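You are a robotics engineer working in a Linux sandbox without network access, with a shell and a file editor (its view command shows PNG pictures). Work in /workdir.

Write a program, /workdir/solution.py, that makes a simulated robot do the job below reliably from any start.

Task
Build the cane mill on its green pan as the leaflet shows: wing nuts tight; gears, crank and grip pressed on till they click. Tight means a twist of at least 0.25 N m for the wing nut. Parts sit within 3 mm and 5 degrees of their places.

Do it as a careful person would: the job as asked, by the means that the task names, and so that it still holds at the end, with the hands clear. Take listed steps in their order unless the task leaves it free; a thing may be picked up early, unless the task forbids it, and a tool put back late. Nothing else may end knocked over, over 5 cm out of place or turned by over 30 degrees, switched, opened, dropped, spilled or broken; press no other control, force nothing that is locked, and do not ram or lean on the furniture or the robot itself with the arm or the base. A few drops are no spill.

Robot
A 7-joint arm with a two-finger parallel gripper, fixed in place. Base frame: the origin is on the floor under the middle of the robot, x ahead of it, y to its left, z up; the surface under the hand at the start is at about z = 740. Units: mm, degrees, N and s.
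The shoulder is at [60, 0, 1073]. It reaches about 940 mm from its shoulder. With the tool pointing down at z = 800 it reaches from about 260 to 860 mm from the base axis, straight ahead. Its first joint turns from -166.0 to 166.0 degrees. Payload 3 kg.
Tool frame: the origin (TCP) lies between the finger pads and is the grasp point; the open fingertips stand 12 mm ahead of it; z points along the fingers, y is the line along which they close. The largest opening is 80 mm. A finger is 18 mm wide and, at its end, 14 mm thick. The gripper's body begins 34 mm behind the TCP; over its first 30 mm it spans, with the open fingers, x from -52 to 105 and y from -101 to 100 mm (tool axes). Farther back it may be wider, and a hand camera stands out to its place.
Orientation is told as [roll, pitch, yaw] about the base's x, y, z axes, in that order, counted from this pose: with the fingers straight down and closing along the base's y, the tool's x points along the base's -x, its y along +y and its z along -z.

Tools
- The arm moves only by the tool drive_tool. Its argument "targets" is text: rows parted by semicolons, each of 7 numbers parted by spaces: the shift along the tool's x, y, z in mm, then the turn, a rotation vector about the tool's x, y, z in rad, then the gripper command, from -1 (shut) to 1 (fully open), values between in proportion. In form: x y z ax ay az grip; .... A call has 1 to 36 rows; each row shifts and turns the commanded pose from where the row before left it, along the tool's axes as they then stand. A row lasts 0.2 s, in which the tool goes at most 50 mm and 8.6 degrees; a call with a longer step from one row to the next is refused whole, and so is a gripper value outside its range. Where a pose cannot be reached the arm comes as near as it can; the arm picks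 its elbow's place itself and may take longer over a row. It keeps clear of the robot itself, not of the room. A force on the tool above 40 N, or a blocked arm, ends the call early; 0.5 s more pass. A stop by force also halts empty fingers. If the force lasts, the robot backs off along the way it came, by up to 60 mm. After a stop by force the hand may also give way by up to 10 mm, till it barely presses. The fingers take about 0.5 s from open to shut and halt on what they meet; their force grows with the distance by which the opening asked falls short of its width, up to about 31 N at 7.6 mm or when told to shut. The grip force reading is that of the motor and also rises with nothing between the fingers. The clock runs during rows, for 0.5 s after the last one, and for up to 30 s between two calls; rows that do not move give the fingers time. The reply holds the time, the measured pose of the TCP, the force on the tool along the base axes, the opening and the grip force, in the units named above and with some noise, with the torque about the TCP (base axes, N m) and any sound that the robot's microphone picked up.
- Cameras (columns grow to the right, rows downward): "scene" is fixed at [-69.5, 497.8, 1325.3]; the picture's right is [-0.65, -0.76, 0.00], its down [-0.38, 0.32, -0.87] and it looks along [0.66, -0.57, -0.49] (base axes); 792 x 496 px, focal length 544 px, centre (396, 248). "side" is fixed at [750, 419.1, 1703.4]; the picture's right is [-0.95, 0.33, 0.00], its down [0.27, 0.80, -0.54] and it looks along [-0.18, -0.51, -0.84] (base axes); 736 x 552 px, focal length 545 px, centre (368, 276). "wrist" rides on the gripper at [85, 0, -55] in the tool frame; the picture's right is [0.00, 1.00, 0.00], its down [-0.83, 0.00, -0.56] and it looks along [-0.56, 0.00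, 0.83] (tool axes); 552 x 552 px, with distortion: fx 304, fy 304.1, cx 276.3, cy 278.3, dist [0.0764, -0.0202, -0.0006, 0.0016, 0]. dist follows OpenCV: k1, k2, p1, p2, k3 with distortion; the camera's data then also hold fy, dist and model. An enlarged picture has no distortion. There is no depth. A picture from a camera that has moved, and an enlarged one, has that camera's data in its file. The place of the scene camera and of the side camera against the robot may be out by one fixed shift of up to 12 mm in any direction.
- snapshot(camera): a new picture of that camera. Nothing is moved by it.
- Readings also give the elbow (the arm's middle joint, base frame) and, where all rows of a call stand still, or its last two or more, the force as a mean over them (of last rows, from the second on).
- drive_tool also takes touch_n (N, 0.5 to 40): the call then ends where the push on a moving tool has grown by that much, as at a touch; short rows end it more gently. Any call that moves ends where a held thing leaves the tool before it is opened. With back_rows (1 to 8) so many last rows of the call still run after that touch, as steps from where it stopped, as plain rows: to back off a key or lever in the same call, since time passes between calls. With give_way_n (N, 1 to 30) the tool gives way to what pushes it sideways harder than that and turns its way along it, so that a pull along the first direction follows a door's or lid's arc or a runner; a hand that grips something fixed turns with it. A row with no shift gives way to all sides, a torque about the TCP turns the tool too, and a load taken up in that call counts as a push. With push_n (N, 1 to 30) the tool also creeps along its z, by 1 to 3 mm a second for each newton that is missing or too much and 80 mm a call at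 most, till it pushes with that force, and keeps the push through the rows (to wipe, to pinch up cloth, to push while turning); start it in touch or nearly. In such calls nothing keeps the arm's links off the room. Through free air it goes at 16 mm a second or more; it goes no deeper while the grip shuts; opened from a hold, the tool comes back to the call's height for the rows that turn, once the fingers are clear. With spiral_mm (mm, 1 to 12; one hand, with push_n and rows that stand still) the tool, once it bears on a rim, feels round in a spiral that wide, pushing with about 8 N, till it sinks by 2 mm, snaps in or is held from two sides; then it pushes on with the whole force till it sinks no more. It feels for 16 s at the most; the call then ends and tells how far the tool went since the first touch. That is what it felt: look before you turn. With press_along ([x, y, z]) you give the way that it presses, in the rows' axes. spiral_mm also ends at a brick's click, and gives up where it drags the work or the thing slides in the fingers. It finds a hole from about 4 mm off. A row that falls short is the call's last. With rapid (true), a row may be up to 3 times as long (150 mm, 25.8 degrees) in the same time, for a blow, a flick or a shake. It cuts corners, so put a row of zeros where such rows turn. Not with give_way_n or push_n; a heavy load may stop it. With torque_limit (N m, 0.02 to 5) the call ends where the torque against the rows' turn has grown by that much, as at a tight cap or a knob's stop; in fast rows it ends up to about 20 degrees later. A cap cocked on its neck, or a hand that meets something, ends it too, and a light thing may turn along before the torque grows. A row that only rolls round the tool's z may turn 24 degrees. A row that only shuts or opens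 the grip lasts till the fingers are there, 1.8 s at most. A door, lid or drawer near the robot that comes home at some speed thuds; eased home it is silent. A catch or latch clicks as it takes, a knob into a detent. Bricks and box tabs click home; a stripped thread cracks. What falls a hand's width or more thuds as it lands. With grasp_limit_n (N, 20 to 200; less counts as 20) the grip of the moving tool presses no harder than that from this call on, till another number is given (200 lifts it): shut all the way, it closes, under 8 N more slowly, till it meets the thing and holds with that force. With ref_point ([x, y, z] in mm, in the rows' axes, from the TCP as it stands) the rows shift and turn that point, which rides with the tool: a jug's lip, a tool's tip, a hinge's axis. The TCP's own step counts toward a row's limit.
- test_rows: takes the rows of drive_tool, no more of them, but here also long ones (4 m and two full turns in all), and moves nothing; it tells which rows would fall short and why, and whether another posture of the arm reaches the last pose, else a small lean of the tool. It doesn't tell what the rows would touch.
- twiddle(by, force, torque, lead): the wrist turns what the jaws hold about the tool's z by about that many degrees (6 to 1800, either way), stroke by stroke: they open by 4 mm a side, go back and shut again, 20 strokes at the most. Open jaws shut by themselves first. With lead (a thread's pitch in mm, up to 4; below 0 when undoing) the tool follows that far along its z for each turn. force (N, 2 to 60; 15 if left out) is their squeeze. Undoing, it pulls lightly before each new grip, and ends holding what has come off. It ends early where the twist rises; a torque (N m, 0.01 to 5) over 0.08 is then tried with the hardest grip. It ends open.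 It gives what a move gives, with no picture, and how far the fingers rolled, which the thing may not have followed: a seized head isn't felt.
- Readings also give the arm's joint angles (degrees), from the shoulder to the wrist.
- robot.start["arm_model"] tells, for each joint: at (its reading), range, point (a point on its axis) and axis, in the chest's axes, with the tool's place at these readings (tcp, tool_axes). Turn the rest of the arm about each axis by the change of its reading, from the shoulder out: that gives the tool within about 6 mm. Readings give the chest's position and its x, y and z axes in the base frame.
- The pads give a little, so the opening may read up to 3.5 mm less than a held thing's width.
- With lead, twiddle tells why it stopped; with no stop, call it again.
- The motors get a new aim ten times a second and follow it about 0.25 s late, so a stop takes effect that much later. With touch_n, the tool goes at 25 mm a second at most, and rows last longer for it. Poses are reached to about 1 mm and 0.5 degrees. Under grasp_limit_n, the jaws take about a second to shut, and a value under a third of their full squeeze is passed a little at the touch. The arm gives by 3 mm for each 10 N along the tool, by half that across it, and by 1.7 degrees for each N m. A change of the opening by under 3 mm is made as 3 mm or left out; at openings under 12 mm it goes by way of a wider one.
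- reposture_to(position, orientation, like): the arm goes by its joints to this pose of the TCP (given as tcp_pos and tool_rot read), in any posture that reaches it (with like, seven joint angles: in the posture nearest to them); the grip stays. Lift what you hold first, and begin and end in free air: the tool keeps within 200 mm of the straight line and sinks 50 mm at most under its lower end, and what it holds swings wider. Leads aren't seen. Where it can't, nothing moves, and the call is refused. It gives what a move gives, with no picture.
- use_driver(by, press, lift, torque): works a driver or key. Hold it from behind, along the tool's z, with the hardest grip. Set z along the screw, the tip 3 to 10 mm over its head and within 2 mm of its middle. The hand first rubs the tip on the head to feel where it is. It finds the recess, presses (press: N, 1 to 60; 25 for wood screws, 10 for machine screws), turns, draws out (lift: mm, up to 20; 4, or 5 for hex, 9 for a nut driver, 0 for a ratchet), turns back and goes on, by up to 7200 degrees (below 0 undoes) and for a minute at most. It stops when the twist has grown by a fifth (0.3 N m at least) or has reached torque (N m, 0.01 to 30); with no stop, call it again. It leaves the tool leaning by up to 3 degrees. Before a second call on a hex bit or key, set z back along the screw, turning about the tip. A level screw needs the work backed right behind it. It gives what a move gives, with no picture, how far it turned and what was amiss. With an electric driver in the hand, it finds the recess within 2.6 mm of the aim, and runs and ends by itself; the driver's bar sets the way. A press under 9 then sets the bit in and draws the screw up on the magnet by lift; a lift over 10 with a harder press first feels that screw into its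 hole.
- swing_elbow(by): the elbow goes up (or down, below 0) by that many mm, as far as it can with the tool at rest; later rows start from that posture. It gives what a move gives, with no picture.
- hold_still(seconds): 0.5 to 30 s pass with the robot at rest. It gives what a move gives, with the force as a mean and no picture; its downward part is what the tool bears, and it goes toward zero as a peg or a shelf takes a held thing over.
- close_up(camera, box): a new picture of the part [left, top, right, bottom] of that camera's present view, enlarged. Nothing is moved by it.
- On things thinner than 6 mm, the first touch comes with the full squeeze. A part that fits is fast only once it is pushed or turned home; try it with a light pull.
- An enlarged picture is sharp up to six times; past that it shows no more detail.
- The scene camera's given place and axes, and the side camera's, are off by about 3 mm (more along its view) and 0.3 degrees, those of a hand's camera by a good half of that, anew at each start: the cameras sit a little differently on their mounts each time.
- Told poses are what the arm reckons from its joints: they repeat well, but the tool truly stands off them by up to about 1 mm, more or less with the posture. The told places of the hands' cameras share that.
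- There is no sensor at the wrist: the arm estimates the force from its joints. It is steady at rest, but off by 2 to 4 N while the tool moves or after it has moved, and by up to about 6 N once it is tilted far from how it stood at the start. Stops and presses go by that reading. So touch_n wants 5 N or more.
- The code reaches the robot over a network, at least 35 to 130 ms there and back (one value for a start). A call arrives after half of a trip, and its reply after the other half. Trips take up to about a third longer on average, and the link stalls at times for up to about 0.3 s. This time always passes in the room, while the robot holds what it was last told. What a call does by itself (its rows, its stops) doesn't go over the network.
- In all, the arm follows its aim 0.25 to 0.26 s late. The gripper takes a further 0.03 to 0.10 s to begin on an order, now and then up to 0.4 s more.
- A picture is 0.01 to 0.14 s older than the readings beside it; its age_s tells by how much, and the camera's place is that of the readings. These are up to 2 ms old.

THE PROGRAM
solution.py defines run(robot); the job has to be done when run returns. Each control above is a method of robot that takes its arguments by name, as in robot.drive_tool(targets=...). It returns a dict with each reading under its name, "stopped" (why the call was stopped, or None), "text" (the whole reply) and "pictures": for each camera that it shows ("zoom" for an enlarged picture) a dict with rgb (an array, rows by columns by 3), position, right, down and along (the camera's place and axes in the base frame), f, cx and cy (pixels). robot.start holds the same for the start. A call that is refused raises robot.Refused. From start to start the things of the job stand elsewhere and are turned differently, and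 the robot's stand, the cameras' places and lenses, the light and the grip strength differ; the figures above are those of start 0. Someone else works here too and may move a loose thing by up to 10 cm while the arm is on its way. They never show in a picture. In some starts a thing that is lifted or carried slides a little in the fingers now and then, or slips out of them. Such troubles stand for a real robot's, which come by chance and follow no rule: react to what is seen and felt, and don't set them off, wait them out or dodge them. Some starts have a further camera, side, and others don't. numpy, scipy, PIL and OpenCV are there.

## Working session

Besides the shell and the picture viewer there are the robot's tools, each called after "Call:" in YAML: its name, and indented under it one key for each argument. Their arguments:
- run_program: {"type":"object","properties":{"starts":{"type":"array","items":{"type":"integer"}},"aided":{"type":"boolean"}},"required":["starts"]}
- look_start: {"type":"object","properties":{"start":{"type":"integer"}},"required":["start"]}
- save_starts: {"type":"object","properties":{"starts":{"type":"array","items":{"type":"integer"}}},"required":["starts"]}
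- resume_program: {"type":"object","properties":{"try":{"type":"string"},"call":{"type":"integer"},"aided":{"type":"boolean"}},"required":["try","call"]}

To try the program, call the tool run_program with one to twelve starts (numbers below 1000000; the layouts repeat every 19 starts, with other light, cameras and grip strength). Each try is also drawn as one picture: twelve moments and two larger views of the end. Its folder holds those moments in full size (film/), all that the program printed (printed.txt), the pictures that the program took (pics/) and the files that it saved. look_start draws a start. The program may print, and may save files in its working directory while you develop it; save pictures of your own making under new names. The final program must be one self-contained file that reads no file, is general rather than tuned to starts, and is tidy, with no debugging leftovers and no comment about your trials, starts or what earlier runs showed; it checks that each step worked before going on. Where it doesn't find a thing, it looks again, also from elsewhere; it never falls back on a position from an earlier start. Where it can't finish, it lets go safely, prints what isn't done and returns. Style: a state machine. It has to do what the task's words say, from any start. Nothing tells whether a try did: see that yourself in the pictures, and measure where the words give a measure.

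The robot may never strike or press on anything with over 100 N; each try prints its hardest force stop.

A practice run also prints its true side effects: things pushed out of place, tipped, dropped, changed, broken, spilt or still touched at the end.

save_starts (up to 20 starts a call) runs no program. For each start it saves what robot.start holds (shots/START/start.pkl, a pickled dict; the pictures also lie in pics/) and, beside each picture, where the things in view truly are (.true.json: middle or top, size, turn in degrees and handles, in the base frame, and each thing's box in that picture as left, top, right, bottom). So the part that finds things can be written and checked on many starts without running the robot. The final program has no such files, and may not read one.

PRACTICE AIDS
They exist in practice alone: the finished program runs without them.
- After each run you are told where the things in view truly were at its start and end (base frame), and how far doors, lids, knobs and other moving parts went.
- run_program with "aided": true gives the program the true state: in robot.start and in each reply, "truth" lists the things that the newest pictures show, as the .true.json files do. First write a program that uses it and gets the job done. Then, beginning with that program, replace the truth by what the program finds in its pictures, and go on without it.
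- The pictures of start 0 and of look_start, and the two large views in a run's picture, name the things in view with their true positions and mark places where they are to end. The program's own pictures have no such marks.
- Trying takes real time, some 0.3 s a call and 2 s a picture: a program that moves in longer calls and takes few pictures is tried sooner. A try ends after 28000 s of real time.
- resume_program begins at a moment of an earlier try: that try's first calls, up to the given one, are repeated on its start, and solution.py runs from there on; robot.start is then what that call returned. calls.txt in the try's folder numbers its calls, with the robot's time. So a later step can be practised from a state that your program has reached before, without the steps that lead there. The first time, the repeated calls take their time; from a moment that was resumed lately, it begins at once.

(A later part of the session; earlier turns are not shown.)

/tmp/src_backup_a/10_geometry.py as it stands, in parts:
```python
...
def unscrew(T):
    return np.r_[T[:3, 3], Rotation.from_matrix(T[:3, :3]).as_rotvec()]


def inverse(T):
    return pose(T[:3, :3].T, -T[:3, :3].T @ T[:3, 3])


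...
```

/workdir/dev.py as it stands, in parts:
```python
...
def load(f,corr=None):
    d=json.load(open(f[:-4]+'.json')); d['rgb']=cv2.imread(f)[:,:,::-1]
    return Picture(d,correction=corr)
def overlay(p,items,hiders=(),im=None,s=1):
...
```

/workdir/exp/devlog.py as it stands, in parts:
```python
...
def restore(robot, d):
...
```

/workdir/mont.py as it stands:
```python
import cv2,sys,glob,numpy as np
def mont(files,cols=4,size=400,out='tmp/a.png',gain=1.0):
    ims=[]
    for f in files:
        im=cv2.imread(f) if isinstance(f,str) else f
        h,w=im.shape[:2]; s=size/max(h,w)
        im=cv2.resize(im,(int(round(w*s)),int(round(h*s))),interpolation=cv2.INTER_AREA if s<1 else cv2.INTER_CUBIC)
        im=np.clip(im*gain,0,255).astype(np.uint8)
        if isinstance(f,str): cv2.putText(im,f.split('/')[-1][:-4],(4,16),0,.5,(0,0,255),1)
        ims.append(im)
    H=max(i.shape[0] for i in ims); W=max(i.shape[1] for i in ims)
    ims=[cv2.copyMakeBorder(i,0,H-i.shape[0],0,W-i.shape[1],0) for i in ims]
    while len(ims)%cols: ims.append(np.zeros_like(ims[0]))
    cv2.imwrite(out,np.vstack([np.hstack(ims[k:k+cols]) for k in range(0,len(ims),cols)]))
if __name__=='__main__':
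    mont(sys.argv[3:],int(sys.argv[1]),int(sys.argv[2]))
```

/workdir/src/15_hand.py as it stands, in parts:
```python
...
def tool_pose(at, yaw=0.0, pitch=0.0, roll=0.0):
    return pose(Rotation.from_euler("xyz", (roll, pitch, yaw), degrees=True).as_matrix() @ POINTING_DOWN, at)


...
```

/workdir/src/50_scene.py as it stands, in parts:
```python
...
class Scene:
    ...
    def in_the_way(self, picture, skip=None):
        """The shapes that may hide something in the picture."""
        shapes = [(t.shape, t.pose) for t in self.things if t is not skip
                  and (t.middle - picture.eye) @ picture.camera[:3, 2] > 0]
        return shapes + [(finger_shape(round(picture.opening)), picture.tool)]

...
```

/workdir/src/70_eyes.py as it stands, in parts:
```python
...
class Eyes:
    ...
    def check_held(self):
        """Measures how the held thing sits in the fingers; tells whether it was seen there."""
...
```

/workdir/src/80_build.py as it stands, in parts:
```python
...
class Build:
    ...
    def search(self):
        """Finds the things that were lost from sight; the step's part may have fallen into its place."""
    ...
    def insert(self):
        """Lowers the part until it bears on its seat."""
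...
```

```bash
cd /workdir; cat src/80_build.py
```

```text
# ---------------------------------------------------------------- the job

MOST_TRIES = 18
ERRAND_TRIES = 6
MOST_STROKES = 24
GIVE = 0.3
PITCH = 1.5
TIGHT = 0.7


class Build:
    """The job as a state machine: each state is a method that returns the next one."""

    def __init__(self, robot):
        self.arm, self.scene = Arm(robot), Scene()
        self.planner = Planner(self.arm, self.scene)
        self.eyes = Eyes(self.arm, self.scene, self.planner)
        self.steps, self.avoid = leaflet_steps(), []
        self.step = self.errand = self.thing = self.move = self.place = self.in_mill = None
        self.misses, self.stalls, self.fast, self.jolted = 0, 0, False, False

    def run(self, state=None):
        state = state or self.find_mill
        while state:
            log("STATE", state.__name__, self.step.kind.name if self.step else "")
            checkpoint(self, state)
            state = state()

    @property
    def to_do(self):
        return [step for step in self.steps if not step.thing]

    def holds(self):
        return self.arm.opening > 2.5 and "left the tool" not in (self.arm.stopped or "")

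    def holding(self, place):
        """The tool pose that brings the held part to a place."""
        return place @ inverse(self.scene.in_hand)

    def offset(self, thing, step):
        """How far the thing is beside and above its seat, and how much it leans."""
        T = inverse(self.scene.mill @ step.seat) @ thing.pose
        T = max((T @ flip for flip in thing.kind.flips), key=lambda T: T[2, 2])
        return np.linalg.norm(T[:2, 3]), T[2, 3], angle(T[:3, 2], Z)

    def let_go(self):
        """Opens the fingers as far as there is room, and backs the hand away."""
        arm, thing = self.arm, self.thing
        arm.grip(self.planner.opening(arm.tool, arm.posture, arm.opening + 1, thing))
        self.scene.held = None
        arm.line(arm.aim @ shift(0, 0, -BACK_OFF), 80)

    # ---- getting to know the table

    def find_mill(self):
        for azimuth in (0, -44, 44, -88, 88, -22, 22, -66, 66):
            if self.eyes.station(azimuth, 380, 470, 12):
                self.eyes.scan([BASE])
            if self.scene.of(BASE):
                return self.survey
        return self.give_up

    def survey(self):
        eyes, ahead = self.eyes, heading(self.scene.mill[:, 1])
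        for azimuth in (0, -20, 20):
            if eyes.station(ahead + azimuth, 380, 450, -15) and eyes.find_leaflet(ahead):
                break
        eyes.search(KINDS)
        log("missing", [k.name for k in self.scene.missing()])
        if not any(eyes.calibrate() > FOUND for _ in range(2)):
            return self.give_up
        log("calibrated", unscrew(self.arm.correction) * (1, 1, 1, 573, 573, 573), self.scene.mill[:3, 3])
        return self.begin_step

    def begin_step(self):
        """Takes up the next step, unless a later step's part has to be moved before the mill shuts it in."""
        if not self.to_do:
            return self.finish
        self.step, self.errand, self.avoid = self.to_do[0], None, []
        for thing, step in self.planner.shut_in(self.to_do).items():
            if step.kind is not self.step.kind and step.tries < ERRAND_TRIES:
                self.step, self.errand = step, thing
                return self.choose
        return self.locate_seat

    def locate_seat(self):
        """Looks at the shaft, and at the gear to mesh with, if the step's part has such."""
        step, scene = self.step, self.scene
        if step.kind is STEEL_GEAR:
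            brass = scene.of(BRASS_GEAR)[0]
            self.eyes.inspect(brass, IN_MILL)
            twist = wrap(heading((inverse(scene.mill) @ brass.pose)[:, 0]), 360 / TEETH)
            step.seat[:3, :3] = turn(Z, -twist / 2)[:3, :3]
        if step.shaft:
            carrier, tip = step.shaft[0].thing, step.shaft[1]
            self.eyes.inspect(carrier, IN_MILL)
            log("  shaft", carry(inverse(scene.mill) @ carrier.pose, tip)[:2] - step.seat[:2, 3])
            step.seat[:2, 3] = carry(inverse(scene.mill) @ carrier.pose, tip)[:2]
        return self.choose

    def search(self):
        """Finds the things that were lost from sight; the step's part may have fallen into its place."""
        scene, step = self.scene, self.step
        seat = scene.mill @ step.seat
        if any(kind is step.kind and np.linalg.norm((spot - seat[:3, 3])[:2]) < 60 for kind, spot in scene.lost):
            thing = Thing(step.kind, raised(seat, step.stop))
            if self.eyes.inspect(thing, IN_MILL):
                scene.things.append(thing)
        self.eyes.search([step.kind] + [kind for kind, _ in scene.lost])
        log("missing", [k.name for k in self.scene.missing()])
        return self.review if self.jolted else self.begin_step if self.errand else self.choose

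    def review(self):
        """After a fall or a knock, makes sure that the parts which only stand in the mill are still there."""
        self.jolted = False
        covered = any(thing.fitted for thing in self.scene.of(BRIDGE))
        for step in self.steps:
            if step.thing and (step.kind is STRAINER or not covered):
                if not self.eyes.inspect(step.thing, IN_MILL):
                    self.scene.forget(step.thing)
                    step.thing = None
        return self.begin_step

    # ---- taking a part

    def choose(self):
        """Picks a part for the step, sees how it lies now, and plans how to take it."""
        step, scene = self.step, self.scene
        step.tries += 1
        if step.tries > (ERRAND_TRIES if self.errand else MOST_TRIES):
            return self.begin_step if self.errand else self.give_up
        if scene.lost or not scene.loose(step.kind):
            return self.search
        things = sorted(scene.loose(step.kind), key=lambda t: abs(np.linalg.norm(t.middle[:2]) - 480))
        for self.thing in [self.errand] if self.errand else things:
            if not self.eyes.inspect(self.thing):
                scene.forget(self.thing)
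                return self.search
            self.eyes.scan()
            if scene.lost:
                return self.search
            self.move, self.in_mill = ((self.planner.detour(self.thing, step, self.avoid), False) if self.errand
                                       else self.planner.transfer(self.thing, step, self.avoid))
            if self.move:
                log("  move", self.move.cost, self.in_mill, "grasp at", self.move.grasp[:3, 3], "w", self.move.width, "tilt", tilts((self.thing.pose @ self.move.grasp)[None]), "at", self.thing.middle)
                return self.approach
        return self.improvise

    def improvise(self):
        """The part cannot be taken squarely: plans a rough move for it, or else moves its nearest neighbour."""
        thing = self.thing
        self.move, self.in_mill = self.planner.rescue(thing, self.avoid), False
        if self.move:
            log("  rescue", "grasp at", self.move.grasp[:3, 3], "span", self.move.span, "tilt", tilts((thing.pose @ self.move.grasp)[None]), "drag", None if self.move.drag is None else self.move.drag[:3, 3])
            return self.approach
        others = [(step, other) for step in self.to_do for other in self.scene.loose(step.kind)
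                  if other is not thing and step.tries < ERRAND_TRIES]
        gaps = [thing.shape.distance(carry(inverse(thing.pose), other.marks)).min() + 30 * step.tries for step, other in others]
        if min(gaps, default=np.inf) < 160:
            (self.step, self.errand), self.avoid = others[np.argmin(gaps)], []
            return self.choose
        self.avoid = []
        return self.begin_step

    def approach(self):
        """Brings the open hand before the part and makes sure that it still lies there."""
        arm, thing, move = self.arm, self.thing, self.move
        planned = thing.pose
        take = planned @ move.grasp
        if not self.planner.travel(take @ shift(0, 0, -STAND_OFF), move.posture):
            self.avoid.append(move.grasp)
            return self.choose
        arm.grip(self.planner.opening(take, move.posture, move.span, thing))
        if not self.eyes.confirm(thing):
            self.avoid.append(move.grasp)
            return self.choose
        if not thing.kind.fold:
            thing.pose = thing.pose @ turn(Z, heading((inverse(thing.pose) @ planned)[:, 0]))
        distance, degrees = gap(take, thing.pose @ move.grasp)
        return self.grasp if distance < 5 and degrees < 8 else self.choose

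    def grasp(self):
        arm, thing, move = self.arm, self.thing, self.move
        take = thing.pose @ move.grasp
        arm.line(take @ shift(0, 0, -45), 100)
        for _ in range(2):
            if gap(arm.tool, take)[0] > 1.5:
                arm.line(take, 25, touch_n=9)
        log("  at grasp", arm.stopped, unscrew(inverse(take) @ arm.tool)[:3], arm.force)
        if gap(arm.tool, take)[0] < 3:
            arm.grip(0)
            log("  width", arm.opening, move.width, arm.reply["grip_force"], arm.force)
            if move.width - 5.5 < arm.opening < move.span + 3:
                thing.pose = thing.pose @ move.slew
                self.scene.held, self.scene.in_hand = thing, inverse(arm.tool) @ thing.pose
                return self.lift if move.drag is None else self.drag
        self.avoid.append(move.grasp)
        arm.grip(self.planner.opening(arm.tool, arm.posture, move.span, thing))
        arm.line(arm.aim @ shift(0, 0, -STAND_OFF), 80)
        return self.choose

    def drag(self):
        arm = self.arm
        arm.line(self.move.drag @ raised(arm.aim, 1), 25, touch_n=15)
        log("  dragged", arm.stopped, arm.force)
        return self.leave

    def lift(self):
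        arm, step = self.arm, self.step
        beside, above, _ = self.offset(self.thing, step)
        lifted = arm.line(raised(arm.aim, LIFT + (max(0, step.entry - above) if beside < 6 else 0)), 25, touch_n=18)
        if not self.holds():
            return self.recover
        if not lifted and arm.stopped:
            self.avoid.append(self.move.grasp)
            self.let_go()
            return self.choose
        self.eyes.check_held()
        self.misses = self.stalls = 0
        return self.carry

    def recover(self):
        """The part has left the fingers: lets it come to rest, and marks where to look for it."""
        arm, scene, thing = self.arm, self.scene, self.thing
        thing.pose, scene.held = arm.tool @ scene.in_hand, None
        log("  LOST", arm.stopped, arm.opening, thing.middle)
        self.jolted = scene.of(BASE)[0].shape.distance(carry(inverse(scene.mill), (thing.middle * (1, 1, 0) + (scene.floor + 20) * Z)[None]))[0] < 60
        scene.forget(thing)
        arm.stay(10)
        arm.line(arm.aim @ shift(0, 0, -BACK_OFF), 80)
        return self.search

    # ---- bringing it to its place

    def carry(self):
        """Carries the part to above its seat or, if it cannot be fitted as it is held, to a free spot."""
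        step = self.step
        found = self.in_mill and self.stalls < 2 and self.planner.destination(step, True)
        self.in_mill = bool(found)
        found = found or self.stalls < 4 and self.planner.destination(step, False)
        if not found:
            self.place = self.thing.pose
            return self.set_down
        self.place, posture = found
        above = raised(self.place, HOVER)
        if self.in_mill:
            above = pose(at=self.scene.mill[:3, 0] * step.aside + step.entry * Z) @ above
        arrived = self.planner.travel(self.holding(above), posture)
        log("  carried", arrived, self.in_mill, "tilt", tilts(self.arm.tool[None]), self.arm.opening, self.arm.stopped)
        if not self.holds():
            return self.recover
        if not arrived:
            self.stalls += 1
            self.eyes.check_held()
            return self.carry
        return self.align if self.in_mill else self.set_down

    def set_down(self):
        """Lays the part on the table, to take it anew."""
        arm, scene, thing = self.arm, self.scene, self.thing
        self.eyes.check_held()
        clear = carry(self.place, thing.shape.corners)[:, 2].min() - scene.floor
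        arm.line(self.holding(raised(self.place, 12 - min(clear, 0))), 60)
        arm.line(self.holding(raised(self.place, -clear - 3)), 15, touch_n=6)
        log("  set down", str(arm.stopped)[:18], carry(arm.tool @ scene.in_hand, thing.shape.corners)[:, 2].min() - scene.floor, arm.force)
        return self.leave

    def leave(self):
        """Lets go of the part on the table."""
        scene, thing = self.scene, self.thing
        if not self.holds():
            return self.recover
        thing.pose = raised(thing.kind.settled(self.arm.tool @ scene.in_hand), scene.floor)
        self.let_go()
        self.step.detours += 1
        self.avoid = []
        return self.begin_step if self.errand else self.choose

    def align(self):
        """Measures the part in the fingers and sets it right over its seat."""
        arm, step = self.arm, self.step
        before = self.scene.in_hand
        self.eyes.check_held()
        if not self.holds():
            return self.recover
        distance, degrees = gap(self.holding(self.place), self.place @ inverse(before))
        if distance > 4 or degrees > 5:
            arm.line(self.holding(raised(self.place, step.entry + HOVER)), 60)
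            return self.carry
        arm.sounds = ""
        arm.line(self.holding(raised(self.place, step.entry + HOVER - 4)), 40)
        arm.line(self.holding(raised(self.place, step.entry + 5)), 40)
        arm.stay()
        log("  hover", arm.force, unscrew(inverse(arm.aim) @ arm.tool)[:3])
        return self.insert

    def insert(self):
        """Lowers the part until it bears on its seat."""
        arm, step, thing = self.arm, self.step, self.thing
        thing.pose = arm.tool @ self.scene.in_hand
        goal = step.drop or step.stop - 5
        arm.line(raised(arm.aim, goal - self.offset(thing, step)[1]), 20, touch_n=10)
        if not self.holds():
            return self.recover
        self.eyes.check_held()
        beside, above, lean = self.offset(thing, step)
        log("  inserted", str(arm.stopped)[:18], beside, above, lean, arm.force, arm.torque, arm.sounds.split())
        if above > step.stop + step.drop + 2.5:
            return self.free_part
        return self.press if step.shoulder and not arm.clicked else self.release

    def free_part(self):
        """The part has stopped short: tries again, feeling for the way in or turning a gear's teeth, then takes it anew."""
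        arm, step = self.arm, self.step
        self.misses += 1
        above = self.offset(self.thing, step)[1]
        on_teeth = step.kind is STEEL_GEAR and above < 13
        if on_teeth:
            step.seat = step.seat @ turn(Z, 120 / TEETH)
        elif self.misses in (2, 4):
            arm.stay(8, push_n=10, spiral_mm=4, press_along=(-arm.aim[2, :3]).tolist())
            log("  spiral", arm.stopped)
            return self.insert if self.holds() else self.recover
        arm.line(raised(arm.aim, step.entry + HOVER - above), 40)
        if not self.holds():
            return self.recover
        self.in_mill = self.misses < 5
        return self.align if self.in_mill and not on_teeth else self.carry

    def press(self):
        """Presses the part on, ever harder, until it clicks, and eases off."""
        arm = self.arm
        for force in (18, 24, 30):
            if not arm.clicked:
                arm.stay(8, push_n=force, press_along=(-arm.aim[2, :3]).tolist())
                log("  pressed", force, str(arm.stopped)[:40], arm.clicked, arm.force, (arm.tool @ self.scene.in_hand)[2, 3] - self.place[2, 3])
        arm.line(raised(arm.aim, GIVE * max(0, arm.force[2])), 15)
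        log("  eased", arm.force)
        return self.release

    def release(self):
        """Lets go of the part; by its grip the crank is first turned into line with the mill."""
        arm, step = self.arm, self.step
        if step.kind is GRIP and arm.clicked:
            back = pose(at=-step.seat[1, 3] * self.scene.mill[:3, 1])
            arm.line(back @ arm.aim, 10, touch_n=10)
            self.place, step.seat[1, 3] = back @ self.place, 0
        self.let_go()
        self.fast = bool(step.shoulder) and arm.clicked
        self.thing.pose = raised(self.place, 0 if self.fast else step.stop)
        self.misses = 0
        return self.check

    def check(self):
        """Sees whether the part sits in its place, and whether it is still to be fastened."""
        step, thing = self.step, self.thing
        seen = step.kind is not STRAINER and self.eyes.confirm(thing, IN_MILL) or self.eyes.inspect(thing, IN_MILL)
        beside, above, lean = self.offset(thing, step)
        log("  check", seen, beside, above, lean, self.fast)
        if not self.fast:
            if not seen:
                self.scene.forget(thing)
                return self.search
            if beside > 3.5 or above > step.stop + 3.5 or lean > 5:
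                return self.choose
            if step.kind is NUT or step.shoulder:
                self.misses += 1
                return self.choose if self.misses > 2 else self.tamp if step.shoulder else self.thread
        thing.fitted, step.thing, self.fast = True, thing, False
        return self.begin_step

    # ---- fastening it

    def reach_over(self, point, yaws, opening):
        """Takes the hand, pointing down, to above a point in the mill; gives its pose at the point, or None."""
        tools = np.array([tool_pose(point, yaw) for yaw in yaws])
        cost, postures = self.planner.rate(tools, np.full(len(tools), opening - 8), self.thing,
                                           [lambda t: shift(0, 0, BACK_OFF) @ t])
        best = cost.argmin()
        if np.isfinite(cost[best]) and self.planner.travel(raised(tools[best], BACK_OFF + 10), postures[best]):
            self.arm.grip(opening)
            return tools[best]
        return None

    def tamp(self):
        """Pushes the part home with the fingertips."""
        arm, (opening, height) = self.arm, self.step.shoulder
        point = self.thing.pose[:3, 3] * (1, 1, 0) + (self.place[2, 3] + height + 12) * Z
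        tool = self.reach_over(point, heading(self.scene.mill[:, 0]) + np.arange(0, 360, 30), opening)
        if tool is not None:
            arm.sounds = ""
            arm.line(raised(tool, 10), 80)
            arm.line(raised(tool, -13), 8, touch_n=36)
            self.fast = arm.clicked
            log("  tamped", arm.stopped, self.fast, arm.force, arm.tool[2, 3] - tool[2, 3])
            arm.line(raised(tool, BACK_OFF), 80)
        return self.check

    def thread(self):
        """Turns the nut down stroke by stroke, looking at it after each, until it is tight on the bridge."""
        arm, nut = self.arm, self.thing
        tool = self.reach_over(nut.pose[:3, 3] + 15 * Z, heading(nut.pose[:, 0]) + np.array([0, 180]), 58)
        if tool is None:
            return self.give_up
        self.eyes.confirm(nut, IN_MILL)
        for _ in range(MOST_STROKES):
            back = wrap(heading(arm.tool[:, 0]) - heading(nut.pose[:, 0]), 180)
            wrist = math.degrees(arm.posture[6]) + back
            arm.roll(back - 180 * math.floor((wrist + 195) / 180) + 0.01, 23)
            arm.line(tool_pose(nut.pose[:3, 3] + 15 * Z, heading(-arm.tool[:, 0])), 50)
            arm.grip(0)
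            before, stroke = arm.tool, min(300, 108 - math.degrees(arm.posture[6]))
            arm.roll(stroke, 12, PITCH * stroke / 360, torque_limit=TIGHT)
            tight = "torque" in (arm.stopped or "")
            turned = heading(arm.tool[:, 0]) - heading(before[:, 0])
            arm.grip(58)
            guess = about(nut.pose[:3, 3], turn(Z, turned)) @ raised(nut.pose, arm.tool[2, 3] - before[2, 3])
            nut.pose, edges = self.eyes.best_fit(nut, [guess @ turn(Z, slip) for slip in (0, 15, 30, 45, 70)],
                                                 arm.photo(carry(guess, nut.shape.corners)), (2, 2, 3, 1, 1, 20), (3, 1.5, 1))
            log("  stroke", stroke, tight, edges, self.offset(nut, self.step)[1])
            self.fast = tight and self.offset(nut, self.step)[1] < 2
            if self.fast:
                break
        arm.line(raised(arm.aim, BACK_OFF), 100)
        return self.check

    # ---- ending

    def finish(self):
        self.eyes.station(heading(self.scene.mill[:, 1]), 380, 470, 12)
        self.arm.grip(OPEN)
        print("Not done: " + ", ".join(step.kind.name for step in self.to_do) if self.to_do else "Done.")

    def give_up(self):
        """Lays down what the hand holds, and ends."""
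        arm = self.arm
        if self.scene.held:
            thing = self.scene.held
            thing.pose = arm.tool @ self.scene.in_hand
            arm.line(raised(arm.aim, self.scene.floor - thing.corners[:, 2].min()), 25, touch_n=6)
            self.let_go()
        if self.scene.of(BASE):
            return self.finish
        print("Not done: the mill's base was not found.")
        return None
```

```bash
cd /workdir; sed -n 170,200p src/60_planning.py; cat exp/devlog.py exp/full.py lg.sh resume.sh; cat /tmp/h.py /tmp/v.py /tmp/c.py /tmp/ed.py; ls runs/025_start4 runs/025_start4/film
```

```text
        edge = np.array([self.scene.on_table(p) for p in spots])
        room = cKDTree(self.scene.cloud(thing, False)[:, :2]).query(spots[:, :2])[0] - thing.shape.radius
        return (np.maximum(0, 110 - room) / 20 + np.abs(np.linalg.norm(spots[:, :2], axis=1) - 520) / 100
                + sum(np.linalg.norm((spots - end)[:, :2], axis=1) for end in (thing.middle, self.scene.mill[:3, 3])) / 350
                + np.maximum(0, 160 - edge) / 50 + 100 * (edge < 40 + thing.shape.radius)), room

    def free_spots(self, thing, count=4):
        """Easily reached spots on the table with room around them."""
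        spots = np.array([(r * math.cos(a), r * math.sin(a), self.scene.floor) for r in range(400, 720, 30)
                          for a in np.radians(np.arange(-110, 111, 4))])
        cost, room = self.spot_cost(thing, spots)
        cost[room < 10] += 100
        chosen = []
        for _ in range(count):
            chosen.append(spots[cost.argmin()])
            cost[np.linalg.norm(spots - chosen[-1], axis=1) < 110] += 50
        return chosen

    def staging_effort(self, thing, step, grasps, widths):
        """Cost of going by each of the step's stages with each grasp, before reach and room are counted."""
        step.stages = step.stages or self.stages(thing, step)
        return np.array([self.table_effort(thing.kind, raised(T, 2), grasps, widths) + to_come + step.detours
                         for T, to_come, _ in zip(*step.stages)])

    def settle_on_table(self, thing, step, spots, grasps, widths, memory):
        """For each grasp the cost, the place and the posture of the best way to lay the thing down."""
        efforts, rows = self.staging_effort(thing, step, grasps, widths), np.arange(len(grasps))
        landings, _, takes = (column[efforts.argmin(0), None] for column in step.stages)
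        turns = np.array([pose(at=spot) @ turn(Z, yaw) for spot in spots for yaw in range(0, 360, 45)])
        places = turns @ landings
        cost, postures = self.rate_places(thing, raised(places, 3) @ grasps[:, None], widths, LIFT, memory)


import pickle as _pickle, time as _time
np.set_printoptions(precision=1, suppress=True, linewidth=200)
_DEV = {"calls": 0, "clock": 0.0, "truth": None}


def log(*args):
    with open("log.txt", "a") as f:
        print("[%d %.0fs]" % (_DEV["calls"], _DEV["clock"]), *[round(float(a), 2) if isinstance(a, (float, np.floating)) else a for a in args], file=f)


class Counted:
    def __init__(self, robot):
        self._robot, self.start, self.Refused = robot, robot.start, robot.Refused

    def __getattr__(self, name):
        def call(**kw):
            _DEV["calls"] += 1
            try:
                r = getattr(self._robot, name)(**kw)
            except self.Refused as e:
                _DEV["calls"] -= 1
                log("REFUSED", name, str(e)[:200], np.round(kw.get("position", [])), np.round(kw.get("like", [])))
                raise
            _DEV["clock"] = r.get("clock", _DEV["clock"])
            _DEV["truth"] = r.get("truth", _DEV["truth"])
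            if name == "close_up" and "truth" in r:
                with open("truth.pkl", "ab") as f:
                    _pickle.dump((_DEV["calls"], r["truth"]), f)
            with open("replies.txt", "a") as f:
                print("==", _DEV["calls"], name, {k: v for k, v in kw.items() if k != "targets"}, len(kw.get("targets", "").split(";")), "\n", r["text"], file=f)
            return r
        return call


def checkpoint(b, state):
    import os
    os.makedirs("states", exist_ok=True)
    ix = {id(t): i for i, t in enumerate(b.scene.things)}
    skip = ("arm", "scene", "planner", "eyes", "steps", "thing", "move", "step", "errand")
    d = dict(state=state.__name__, things=[(t.kind.name, {k: v for k, v in vars(t).items() if k not in ("kind", "shape", "picture")}) for t in b.scene.things],
             scene={k: v for k, v in vars(b.scene).items() if k not in ("things", "held", "lost")}, held=ix.get(id(b.scene.held)),
             lost=[(k.name, p) for k, p in b.scene.lost], thing=ix.get(id(b.thing)), errand=ix.get(id(b.errand)), step=b.steps.index(b.step) if b.step else None,
             steps=[(ix.get(id(s.thing)), s.tries, s.detours, s.seat) for s in b.steps], move=tuple(b.move) if b.move else None,
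             build={k: v for k, v in vars(b).items() if k not in skip}, tint=b.eyes.tint, calls=_DEV["calls"],
             arm={k: v for k, v in vars(b.arm).items() if k not in ("robot", "kinematics", "lens", "reply")},
             reply={k: v for k, v in b.arm.reply.items() if k != "pictures"},
             lens={**b.arm.lens, "rgb": np.zeros((b.arm.lens["rgb"].shape[0], 1, 3), np.uint8)}, kin=vars(b.arm.kinematics))
    _pickle.dump(d, open("states/%04d_%s.pkl" % (_DEV["calls"], state.__name__), "wb"))
    if _DEV.get("stop") == state.__name__:
        raise _Stop


class _Stop(Exception):
    pass


def restore(robot, d):
    kinds = {k.name: k for k in KINDS + [LEAFLET]}
    arm = Arm.__new__(Arm); vars(arm).update(d["arm"]); arm.robot, arm.lens, arm.reply = robot, d["lens"], d["reply"]
    arm.kinematics = Kinematics.__new__(Kinematics); vars(arm.kinematics).update(d["kin"])
    real = globals()["Arm"]; globals()["Arm"] = lambda robot: arm
    b = Build(robot); globals()["Arm"] = real
    for name, v in d["things"]:
        t = Thing(kinds[name], v["pose"]); vars(t).update(v); b.scene.things.append(t)
    vars(b.scene).update(d["scene"]); vars(b).update(d["build"]); b.eyes.tint = d["tint"]
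    thing = lambda i: None if i is None else b.scene.things[i]
    b.scene.held, b.thing, b.scene.lost = thing(d["held"]), thing(d["thing"]), [(kinds[k], p) for k, p in d.get("lost", [])]
    for s, v in zip(b.steps, d.get("steps", [])):
        s.thing, s.tries, s.detours, s.seat = thing(v[0]), *v[1:]
    b.errand = thing(d.get("errand"))
    b.step = b.steps[d["step"]] if d.get("step") is not None else next(iter(b.to_do), None)
    m = d["move"]
    b.move = None if not m else Move(*m) if len(m) > 4 else Move(m[0], m[1], m[3], m[2], m[2])
    _DEV["calls"] = d["calls"]
    return b, getattr(b, d["state"], None)


def run(robot):
    Build(Counted(robot)).run()
#!/bin/bash
# lg.sh run [width] [pattern]
grep -v "recognise\|STATE \(approach\|grasp\|lift\|carry\|align\|insert\|release\|check\|press\)\|at grasp None\|hover\|eased\|stroke.*False" $1/log.txt | grep "${3:-.}" | sed 's/  */ /g; s/\[ /[/g; s/ \]/]/g; s/\. / /g; s/\.\]/]/g; s/-0 /0 /g; s/-0\]/0]/g; s/ [0-9]*s\]/]/; s/STATE //' | cut -c1-${2:-150}
#!/bin/bash
# usage: resume.sh states/file.pkl [extra.py]: builds a solution that goes on from that state
cd /workdir
python3 - "$1" > /tmp/resume_tail.py <<'P'
import sys,base64,zlib
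print("\n\n_STATE=%r\ndef run(robot):\n    import zlib,base64\n    b,s=restore(Counted(robot),_pickle.loads(zlib.decompress(base64.b64decode(_STATE))))\n    (globals().get('experiment') or Build.run)(b,s)"%base64.b64encode(zlib.compress(open(sys.argv[1],'rb').read())))
P
./build.sh exp/devlog.py $2 /tmp/resume_tail.py
import sys; sys.path.insert(0,'/tmp'); from c import *
def held(run,call):
    fs=[f for f in sorted(glob.glob(run+'/states/*.pkl')) if int(f.split('/')[-1][:4])<call]
    b=restore(type('R',(),dict(start=None,Refused=Exception))(),pickle.load(open(fs[-1],'rb')))[0]
    p=pic(run,call,b.arm.correction); p.tool=p.told@inverse(b.arm.mount); p.opening=b.arm.opening
    b.arm.tool=p.tool; b.arm.photo=lambda pts=None:p
    t=time.time(); b.eyes.check_held(); print('     ',call,b.scene.held.kind.name,'%.1fs'%(time.time()-t), 'axis in tool',b.scene.in_hand[:3,2].round(2))
    return b,p
if __name__=='__main__':
    run=glob.glob('runs/%03d_start%s'%(int(sys.argv[1]),sys.argv[2]))[0]; ims=[]
    for c in sys.argv[3:]:
        b,p=held(run,int(c)); ims.append(overlay(p,[(b.scene.held.shape,b.scene.held.pose)],b.scene.in_the_way(p,b.scene.held)))
    mont(ims,4,460)
import sys; sys.path.insert(0,'/workdir')
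from dev import *
run=glob.glob('runs/%03d_*start%s'%(int(sys.argv[1].split(':')[0]),(sys.argv[1].split(':')+['*'])[1]))[0]
size=int(sys.argv[2]); calls=[int(c) for c in sys.argv[3:]]
ims=[]
for c in calls:
    im=pic(run,c).rgb[:,:,::-1].copy(); cv2.putText(im,str(c),(5,30),0,1,(0,0,255),2); ims.append(im)
mont(ims,min(len(ims),1900//size),size)
import sys; sys.path.insert(0,'/workdir')
from dev import *
NAMES={'side roller':SIDE_ROLLER,'drive roller':DRIVE_ROLLER,'spacer sleeve':SLEEVE,'mill bridge':BRIDGE,'juice strainer':STRAINER,'wing nut':NUT,'brass gear':BRASS_GEAR,'steel gear':STEEL_GEAR,'mill crank':CRANK,'crank grip':GRIP,'peg board':BOARD,'roller rack':RACK}
def data(n): return pickle.load(open(f'runs/00{8 if n<10 else 9}_start{n}/out.pkl','rb'))
STARTS=[n for n in range(19) if n!=5]
def truthfit(t,p):
    k=NAMES[t['name']]; c=t['centre']; lying=t['tilt']>45
    rests=[k.rests[0]] if not lying else (k.rests[1:3] if k is CRANK else [k.rests[1]])
    yaws=[t['yaw']] if not lying else [t['yaw']+a for a in (0,90,180,270)]
    if not lying and k.fold==11: yaws=[t['yaw']+a for a in (0,8,16,24)]
    z=748 if k is SLEEVE else 740
    if lying and k is not CRANK: yaws=range(0,360,20)
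    return max((fit(k.shape,shift(c[0],c[1],z)@turn(Z,y)@R,[p],ON_TABLE,(5,3,1.5)) for R in rests for y in yaws),key=lambda a:a[1])
def chroma(rgb):
    f=cv2.GaussianBlur(rgb.astype(np.float32),(0,0),1.2)+4
    l=np.log(f); return np.dstack([l[...,0]-l[...,1],l[...,2]-l[...,1],l[...,1]])
if __name__=='__main__':
  res={}; S={}
  for n in STARTS:
    truth,out=data(n)
    w=[o for o in out if o[0]=='wide'][2]; c=chroma(w[1]['rgb']); tint=np.median(c[70:230,100:450].reshape(-1,3),0)
    line=[]
    for tag,z,tool,t in out:
        if tag!='zoom': continue
        p=Picture(z); T,sc=truthfit(t,p); k=NAMES[t['name']]; res[n,t['name'],tuple(t['centre'])]=(T,sc)
        line.append('%s %.2f'%(k.name[:8],sc))
        if sc<.55: continue
        c=chroma(p.rgb)-tint
        m=cv2.erode(p.silhouette(k.shape,T,k.colour),np.ones((7,7),np.uint8))>0
        S.setdefault(k.name,[]).append(c[m][::37])
        m2=cv2.dilate(p.silhouette(k.shape,T),np.ones((61,61),np.uint8))-cv2.dilate(p.silhouette(k.shape,T),np.ones((11,11),np.uint8))>0
        S.setdefault('table',[]).append(c[m2][::301])
    print(n,tint,min(line,key=lambda s:s[-4:]),np.round(np.mean([float(s[-4:]) for s in line]),2))
  pickle.dump((res,S),open('tmp/col.pkl','wb'))
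  ims=[]
  for name,v in S.items():
    v=np.vstack(v); H,_,_=np.histogram2d(v[:,1],v[:,0],bins=(150,150),range=((-2,1),(-1.5,1.5)))
    im=cv2.applyColorMap((255*(H/H.max())**.35).astype(np.uint8),cv2.COLORMAP_INFERNO); im=cv2.resize(im,(450,450),interpolation=cv2.INTER_NEAREST)
    for g in np.arange(-2,1.6,.5):
        cv2.line(im,(int((g+1.5)*150),0),(int((g+1.5)*150),450),(90,90,90) if g else (0,200,0),1); cv2.line(im,(0,int((g+2)*150)),(450,int((g+2)*150)),(90,90,90) if g else (0,200,0),1)
    cv2.putText(im,name,(5,20),0,.7,(255,255,255),2); ims.append(im)
    print(name,np.percentile(v,[10,50,90],axis=0).T.round(2).tolist())
  mont(ims,5,380)
def sub(f,a,b):
    f='/workdir/src/'+[x for x in __import__('os').listdir('/workdir/src') if x.startswith(str(f))][0]
    s=open(f).read(); assert s.count(a)==1,(f,a,s.count(a)); open(f,'w').write(s.replace(a,b))
def between(f,a,b,new):
    f='/workdir/src/'+[x for x in __import__('os').listdir('/workdir/src') if x.startswith(str(f))][0]
    s=open(f).read(); assert s.count(a)==1,(f,a,s.count(a)); i=s.index(a); j=s.index(b,i+len(a)) if b else len(s)
    open(f,'w').write(s[:i]+new+s[j:])
runs/025_start4:
calls.txt
film
film.png
log.txt
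pics
printed.txt
replies.txt
solution.py
states
truth.pkl

runs/025_start4/film:
00_0s.png
01_48s.png
02_106s.png
03_225s.png
04_348s.png
05_549s.png
06_752s.png
07_930s.png
08_1144s.png
09_1568s.png
10_1932s.png
11_2340s.png
```

```bash
cd /workdir; cat dev.py; for s in 3 6 7; do echo == $s; ./lg.sh runs/025_start$s 170 "LOST\|REFUSED\|no clear\|free_part\|spiral\|search\|tamp\|missing\|rescue\|left\|set_down\|doubt\|check False\|carried False\|dragged" | head -50; grep -c posture runs/025_start$s/log.txt; done
```

```text
"""dev helpers: load src modules into one namespace, draw overlays"""
import glob,json,pickle,sys,time
exec(compile(''.join(open(f).read() for f in sorted(glob.glob('/workdir/src/*.py'))+['/workdir/exp/devlog.py']),'solution_src','exec'))
from mont import mont
np.set_printoptions(precision=2,suppress=True,linewidth=180)
def load(f,corr=None):
    d=json.load(open(f[:-4]+'.json')); d['rgb']=cv2.imread(f)[:,:,::-1]
    return Picture(d,correction=corr)
def overlay(p,items,hiders=(),im=None,s=1):
    if im is None: im=cv2.resize(p.rgb[:,:,::-1].copy(),None,fx=s,fy=s,interpolation=cv2.INTER_CUBIC)
    for shape,T in items:
        t=Trace(p,shape,T,1.5,hiders,most=2000)
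        if not len(t.index): continue
        e,w=t.misfit(T,0.8)
        for q,ww in zip(t.pixels,w):
            q=(q+.5)*s-.5
            cv2.circle(im,(int(q[0]*8),int(q[1]*8)),8,(0,255,0) if ww>.4 else (255,0,255),-1,cv2.LINE_AA,3)
    return im
def paramfit(build,params,free,obs,iters=(3,2,1.5,1,1),fixcam=False,corr=np.eye(4),slack=None):
    """obs: list of [pictures, T]; fits shape params, poses and camera correction"""
    params=dict(params); obs=[list(o) for o in obs]; n=len(free); N=n+6+6*len(obs)
    T0=[o[1] for o in obs]
    for reach in iters:
        shape=build(**params); ds=[]
        for k in free:
            s2=build(**{**params,k:params[k]+1e-3})
            ds.append((s2.points-shape.points)/1e-3 if s2.points.shape==shape.points.shape else 0*shape.points)
            if s2.points.shape!=shape.points.shape: print('topology',k)
        H=np.eye(N)*1e-2; g=np.zeros(N)
        for i,(pics,T) in enumerate(obs):
            o=n+6+6*i
            if slack is not None:
                w=1/(np.array(slack)*np.repeat([1,np.pi/180],3))**2; H[o:o+6,o:o+6]+=np.diag(w)
                g[o:o+6]+=w*np.r_[T[:3,3]-T0[i][:3,3],unscrew(T@inverse(T0[i]))[3:]]
            for p in pics:
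                p.camera=p.told@corr
                t=Trace(p,shape,T,reach,most=1500)
                if not len(t.index): continue
                e,w=t.misfit(T,reach*.4); push=t.gradient(T); W=carry(T,t.points)
                J=np.zeros((len(e),N))
                for j,d in enumerate(ds): J[:,j]=np.sum(push*(d[t.index]@T[:3,:3].T),1)
                if not fixcam: J[:,n:n+3]=-push@p.camera[:3,:3]; J[:,n+3:n+6]=-np.cross(W-p.eye,push)@p.camera[:3,:3]
                J[:,o:o+3]=push; J[:,o+3:o+6]=np.cross(W-T[:3,3],push)
                H+=J.T@(J*w[:,None]); g+=J.T@(e*w)
        x=-np.linalg.solve(H,g)
        for j,k in enumerate(free): params[k]+=x[j]
        corr=corr@screw(x[n:n+6])
        for i,ob in enumerate(obs): ob[1]=about(ob[1][:3,3],screw(x[n+6+6*i:n+12+6*i]))@ob[1]
    for pics,T in obs:
        for p in pics: p.camera=p.told@corr
    return params,obs,corr
def log(*a): print(*[round(float(x),2) if isinstance(x,(float,np.floating)) else x for x in a])
def rundir(n,s): return glob.glob(f'/workdir/runs/{n:03d}_*{s}')[0] if isinstance(s,str) else f'/workdir/runs/{n:03d}_start{s}'
def pic(run,call,corr=None):
    calls=[int(l.split()[1]) for l in open(run+'/replies.txt') if l.startswith('==') and 'close_up' in l]
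    files=sorted(glob.glob(run+'/pics/*_zoom.png'),key=lambda f:int(f.split('/')[-1].split('_')[0]))
    calls=calls[-len(files):]
    return load(files[calls.index(call)],corr)
KIND={k.name:k for k in KINDS}

class _R:
    start=None; Refused=Exception
def state(run,call=None,name=''):
    fs=sorted(glob.glob(run+'/states/%s*%s*.pkl'%('%04d'%call if call is not None else '',name)))
    return restore(_R(),pickle.load(open(fs[-1],'rb')))[0]
== 3
[45] doubt 2 [609 361.6 755]
[49] doubt 2 [780.1 109.2 755]
[53] missing []
[566] search steel gear
[569] missing []
[613] set_down crank
38
== 6
[45] doubt 5 [720.4 204.8 755]
[49] doubt 5 [718 577 755]
[52] missing []
[610] set_down crank
42
== 7
[40] doubt 2 [648.1 267.7 755]
[43] missing []
[589] set_down crank
37
```

```bash
cd /workdir; python3 /tmp/h.py 25 4 309 310 327 349 354 357 364 381
```

```text
  held 0.84 [ 0.94  0.09 -0.84] [ 0.04 -0.48  0.21]
      309 wing nut 0.0s axis in tool [-0.37 -0.   -0.93]
  held 0.6 [ 32.76  -6.45 -34.99] [ -7.25 -90.24   4.98]
      310 wing nut 2.6s axis in tool [-0.11 -0.06 -0.99]
  held 0.83 [ 1.49 -0.3  -0.98] [ 0.14 -0.23  1.08]
      327 wing nut 0.0s axis in tool [-0.38 -0.01 -0.93]
  held 0.79 [-0.76 -0.09 -0.26] [ 0.11  0.01 -1.06]
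      349 wing nut 0.5s axis in tool [-0.  0. -1.]
  held 0.85 [-0.45 -1.52 -0.  ] [-0.18 -0.07  0.29]
      354 wing nut 0.0s axis in tool [-0. -0. -1.]
  held 0.86 [ 0.07 -0.25 -0.43] [ 0.1   2.78 -5.23]
      357 wing nut 0.0s axis in tool [-0. -0. -1.]
  held 0.46 [-0.9   0.78  6.48] [0.46 2.24 1.09]
      364 wing nut 2.2s axis in tool [-0.7   0.05 -0.71]
  held 0.83 [ 1.38  0.87 -0.46] [0.06 0.03 0.09]
      381 wing nut 0.0s axis in tool [ 0.  0. -1.]
```

View /workdir/tmp/a.png

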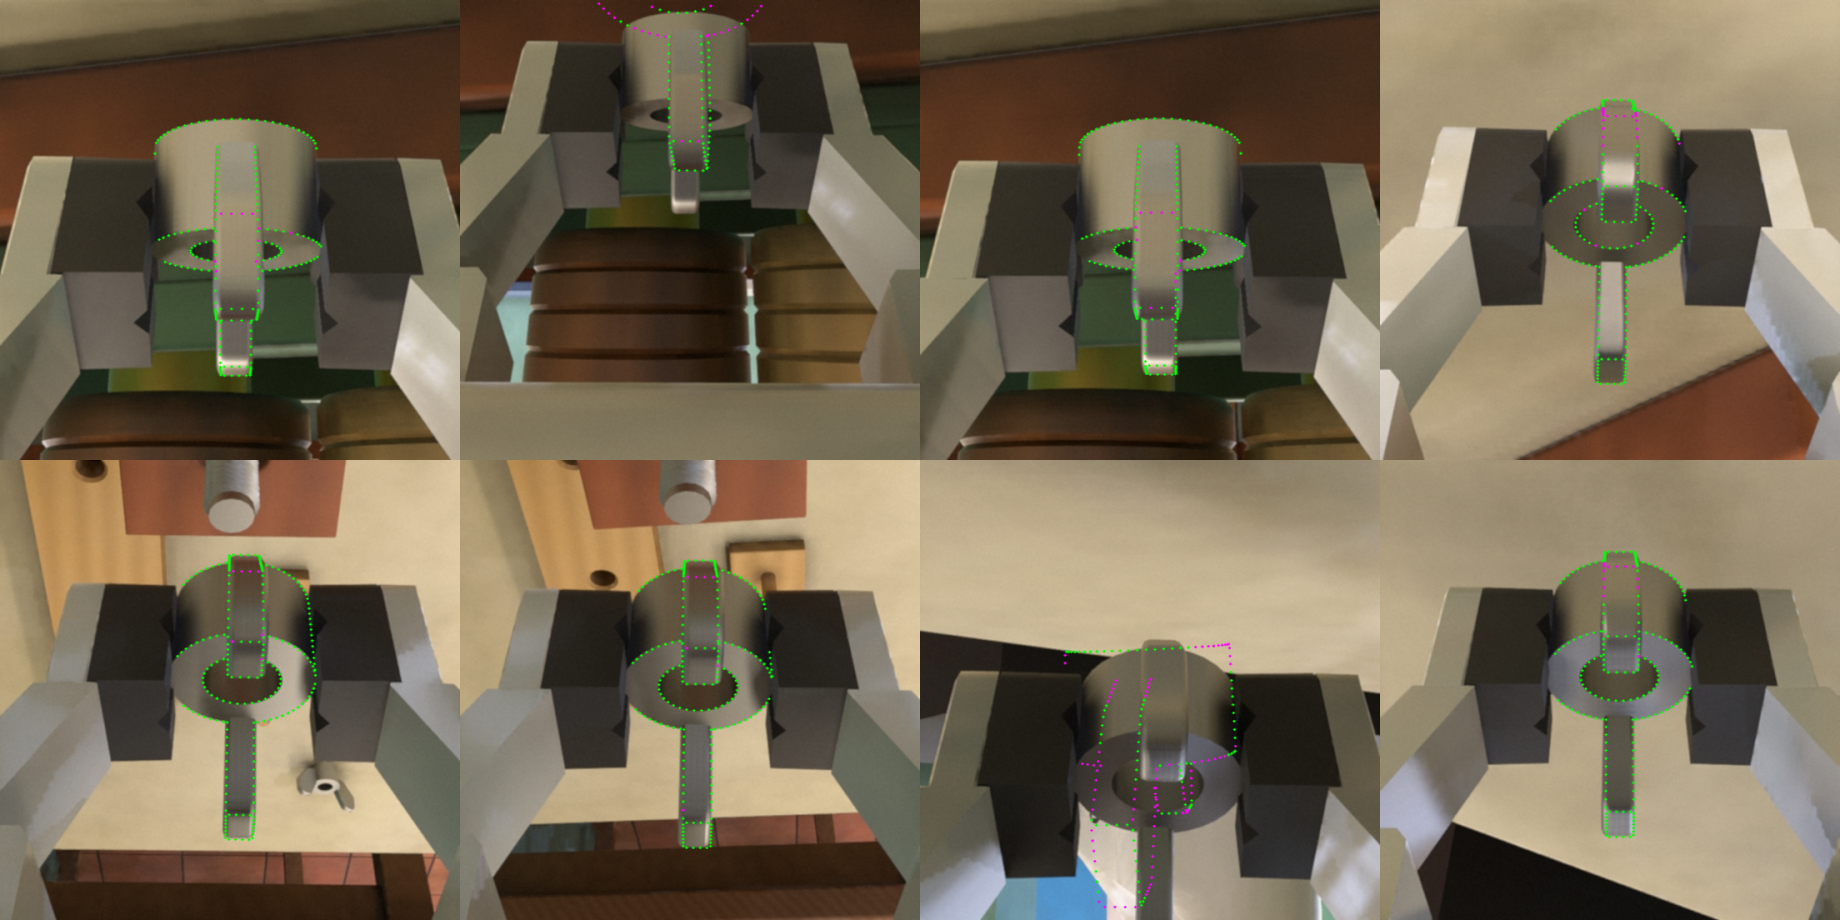

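```bash
cd /workdir; grep -n -A12 "^== 30[789] \|^== 35[34] " runs/025_start4/replies.txt | cut -c1-330 | head -90; ls runs/025_start4/pics | sed -n 1,8p; ls runs/025_start4/pics | wc -l; grep -c close_up runs/025_start4/replies.txt; diff <(cat src/*.py exp/devlog.py exp/full.py) runs/025_start4/solution.py
```

```text
2814:== 307 drive_tool {} 1 
2815- clock: 452.2
2816-tcp_pos: [726.7, 120.2, 755.1]
2817-tool_rot: [0.2, -22.4, 165.7]
2818-contact_force: [0.9, 0.1, -1.6]
2819-mean force: [0.85, 0.3, -1.53]
2820-ft_torque: [0.1, 0.24, 0.21]
2821-grip_width: 18.9
2822-grip_force: 33.6
2823-joint angles: [6.5, 61.1, 2.4, 67.5, 6.4, 72.4, -160.7]
2824-elbow: [373.7, 39.1, 1153.0]
2825-joints allow a turn about the tool's z of: [300.0, -60.0]
2826-chest position: [0.0, 0.0, 1073.2]
--
2828:== 308 drive_tool {'touch_n': 18} 7 
2829- clock: 454.2
2830-tcp_pos: [727.3, 120.8, 790.1]
2831-tool_rot: [0.2, -22.4, 165.7]
2832-contact_force: [-0.2, 1.7, -3.1]
2833-ft_torque: [-0.02, 0.22, 0.06]
2834-grip_width: 18.9
2835-grip_force: 34.2
2836-joint angles: [7.4, 57.3, 0.9, 69.1, 7.7, 74.7, -161.1]
2837-elbow: [367.9, 41.0, 1173.9]
2838-joints allow a turn about the tool's z of: [300.0, -60.0]
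2839-chest position: [0.1, 0.0, 1073.2]
2840-chest axes: [[1.0, 0.0, -0.0001], [0.0, 1.0, 0.0], [0.0001, 0.0, 1.0]]
2841:== 309 close_up {'camera': 'wrist', 'box': [195, 300, 360, 465]} 1 
2842- 3.37 times; it has an f, cx and cy of its own
2843-== 310 close_up {'camera': 'wrist', 'box': [176, 341, 387, 552]} 1 
2844- 2.65 times; it has an f, cx and cy of its own
2845-== 311 drive_tool {} 2 
2846- clock: 460.0
2847-tcp_pos: [723.3, 121.9, 803.2]
2848-tool_rot: [0.8, -27.9, 165.4]
2849-contact_force: [0.5, -0.5, -1.5]
2850-ft_torque: [0.16, 0.14, 0.03]
2851-grip_width: 18.9
2852-grip_force: 34.2
2853-joint angles: [6.6, 60.5, 1.7, 61.3, 8.1, 84.6, -160.4]
--
3294:== 353 drive_tool {} 4 
3295- clock: 534.2
3296-tcp_pos: [630.4, 222.2, 951.0]
3297-tool_rot: [0.0, 0.0, 91.1]
3298-contact_force: [0.4, 1.6, -1.8]
3299-ft_torque: [-0.19, 0.18, 0.05]
3300-grip_width: 18.9
3301-grip_force: 33.7
3302-joint angles: [21.8, 18.6, -0.5, 112.1, 0.3, 49.3, -70.0]
3303-elbow: [226.9, 65.8, 1346.1]
3304-joints allow a turn about the tool's z of: [220.0, -170.0]
3305-chest position: [0.1, 0.0, 1073.2]
3306-chest axes: [[1.0, -0.0001, -0.0001], [0.0001, 1.0, 0.0], [0.0001, 0.0, 1.0]]
3307:== 354 close_up {'camera': 'wrist', 'box': [176, 305, 372, 501]} 1 
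3308- 2.84 times; it has an f, cx and cy of its own
3309-== 355 drive_tool {} 1 
3310- clock: 537.5
3311-tcp_pos: [630.0, 223.7, 951.5]
3312-tool_rot: [0.0, -2.9, 85.2]
3313-contact_force: [-1.3, -0.2, 0.3]
3314-ft_torque: [0.02, 0.0, 0.02]
3315-grip_width: 18.9
3316-grip_force: 33.6
3317-joint angles: [21.2, 18.1, -0.3, 113.1, 3.7, 47.5, -66.8]
3318-elbow: [224.9, 63.0, 1348.0]
3319-joints allow a turn about the tool's z of: [220.0, -150.0]
000_scene.json
000_scene.png
000_side.json
000_side.png
000_wrist.json
000_wrist.png
003_zoom.json
003_zoom.png
1240
617
```

```bash
cd /workdir; cat /tmp/r3.py | head -30; cat > /tmp/h2.py <<'E'
import sys; sys.path.insert(0,'/tmp'); from c import *
import re
def reply_tool(run,call):
    txt=open(run+'/replies.txt').read().split('\n== ')
    best=None
    for t in txt:
        t=t.lstrip('= ')
        n=int(t.split()[0])
        if n>=call: break
        m=re.search(r'tcp_pos: (\[.*?\])\ntool_rot: (\[.*?\])',t)
        if m: best=(eval(m[1]),eval(m[2]),float(re.search(r'grip_width: ([\d.]+)',t)[1]))
    return tool_pose(best[0],*best[1][::-1]),best[2]
def held(run,call):
    fs=[f for f in sorted(glob.glob(run+'/states/*.pkl')) if int(f.split('/')[-1][:4])<call]
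    b=restore(type('R',(),dict(start=None,Refused=Exception))(),pickle.load(open(fs[-1],'rb')))[0]
    p=pic(run,call,b.arm.correction); p.tool,p.opening=reply_tool(run,call)
    print(fs[-1], unscrew(inverse(p.tool)@p.told@inverse(b.arm.mount)))
    b.arm.tool=p.tool; b.arm.photo=lambda pts=None:p
    t=time.time(); b.eyes.check_held(); print('     ',call,b.scene.held.kind.name,'%.1fs'%(time.time()-t), 'axis in tool',b.scene.in_hand[:3,2].round(2))
    return b,p
if __name__=='__main__':
    run=glob.glob('runs/%03d_start%s'%(int(sys.argv[1]),sys.argv[2]))[0]; ims=[]
    for c in sys.argv[3:]:
        b,p=held(run,int(c)); ims.append(overlay(p,[(b.scene.held.shape,b.scene.held.pose)],b.scene.in_the_way(p,b.scene.held)))
    mont(ims,4,460)
E
python3 /tmp/h2.py 25 4 309 354
```

```text
import sys,re,ast; sys.path.insert(0,'/tmp'); from c import *
import glob
def parse(run):
    out=[]
    for blk in open(run+'/replies.txt').read().split('\n== ')[1:]:
        h=blk.split('\n')[0]; n=int(h.split()[0]); name=h.split()[1]
        g=lambda k:(lambda m:np.array(ast.literal_eval(m.group(1))) if m else None)(re.search(k+r': (\[.*?\]|[\d.]+)',blk))
        kw=ast.literal_eval(h[h.index('{'):h.rindex('}')+1].replace('np.float64(','(').replace('np.int64(','('))
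        out.append(dict(n=n,name=name,kw=kw,q=g('joint angles'),p=g('tcp_pos'),clock=g('clock'),stop='stopped' in blk,text=blk))
    return out
if __name__=='__main__':
  rows=[]
  for run in glob.glob('runs/02[24]_start*'):
    if not glob.glob(run+'/states/*'): continue
    b=state(run,None,'begin_step'); K=b.arm.kinematics; last=None; clock=0
    for r in parse(run):
        if r['name']=='reposture_to' and last is not None:
            like=np.array(r['kw']['like']); tr=K.track([np.radians(last['q']),np.radians(like)]); P=K.forward(tr)[2][:,:3,3]
            a,c=P[0],P[-1]; t=np.clip((P-a)@(c-a)/max((c-a)@(c-a),1e-6),0,1); dev=np.linalg.norm(P-a-t[:,None]*(c-a),axis=1).max(); sink=min(a[2],c[2])-P[:,2].min()
            rows.append((run[5:],r['n'],np.abs(like-last['q']).max(),dev,sink,r['clock']-last['clock'],np.abs(r['q']-like).max(),r['stop'],np.linalg.norm(c-a)))
        if r['q'] is not None: last=r
  rows.sort(key=lambda r:-max(r[3]/200,r[4]/50))
  print(len(rows))
  for r in rows[:22]: print(r[0],r[1],'dq %.0f dev %.0f sink %.0f dt %.1f off-like %.0f stop %s dist %.0f'%r[2:])
  print('off like'); 
  for r in sorted(rows,key=lambda r:-r[6])[:12]: print(r[0],r[1],'dq %.0f dev %.0f sink %.0f dt %.1f off-like %.0f stop %s dist %.0f'%r[2:])
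  print(np.percentile([r[6] for r in rows],[50,90,99]))
runs/025_start4/states/0307_lift.pkl [-1.98  2.62  0.39 -0.    0.    0.  ]
  held 0.72 [ 1.62 -0.87 28.36] [ 4.68 74.1   2.78]
      309 wing nut 2.6s axis in tool [-0.99 -0.03  0.12]
runs/025_start4/states/0353_align.pkl [-0.02  1.85  0.18 -0.   -0.    0.  ]
  held 0.56 [-0.68 -1.24  0.39] [-0.24 -2.89  6.08]
      354 wing nut 2.7s axis in tool [-0.05 -0.   -1.  ]
```

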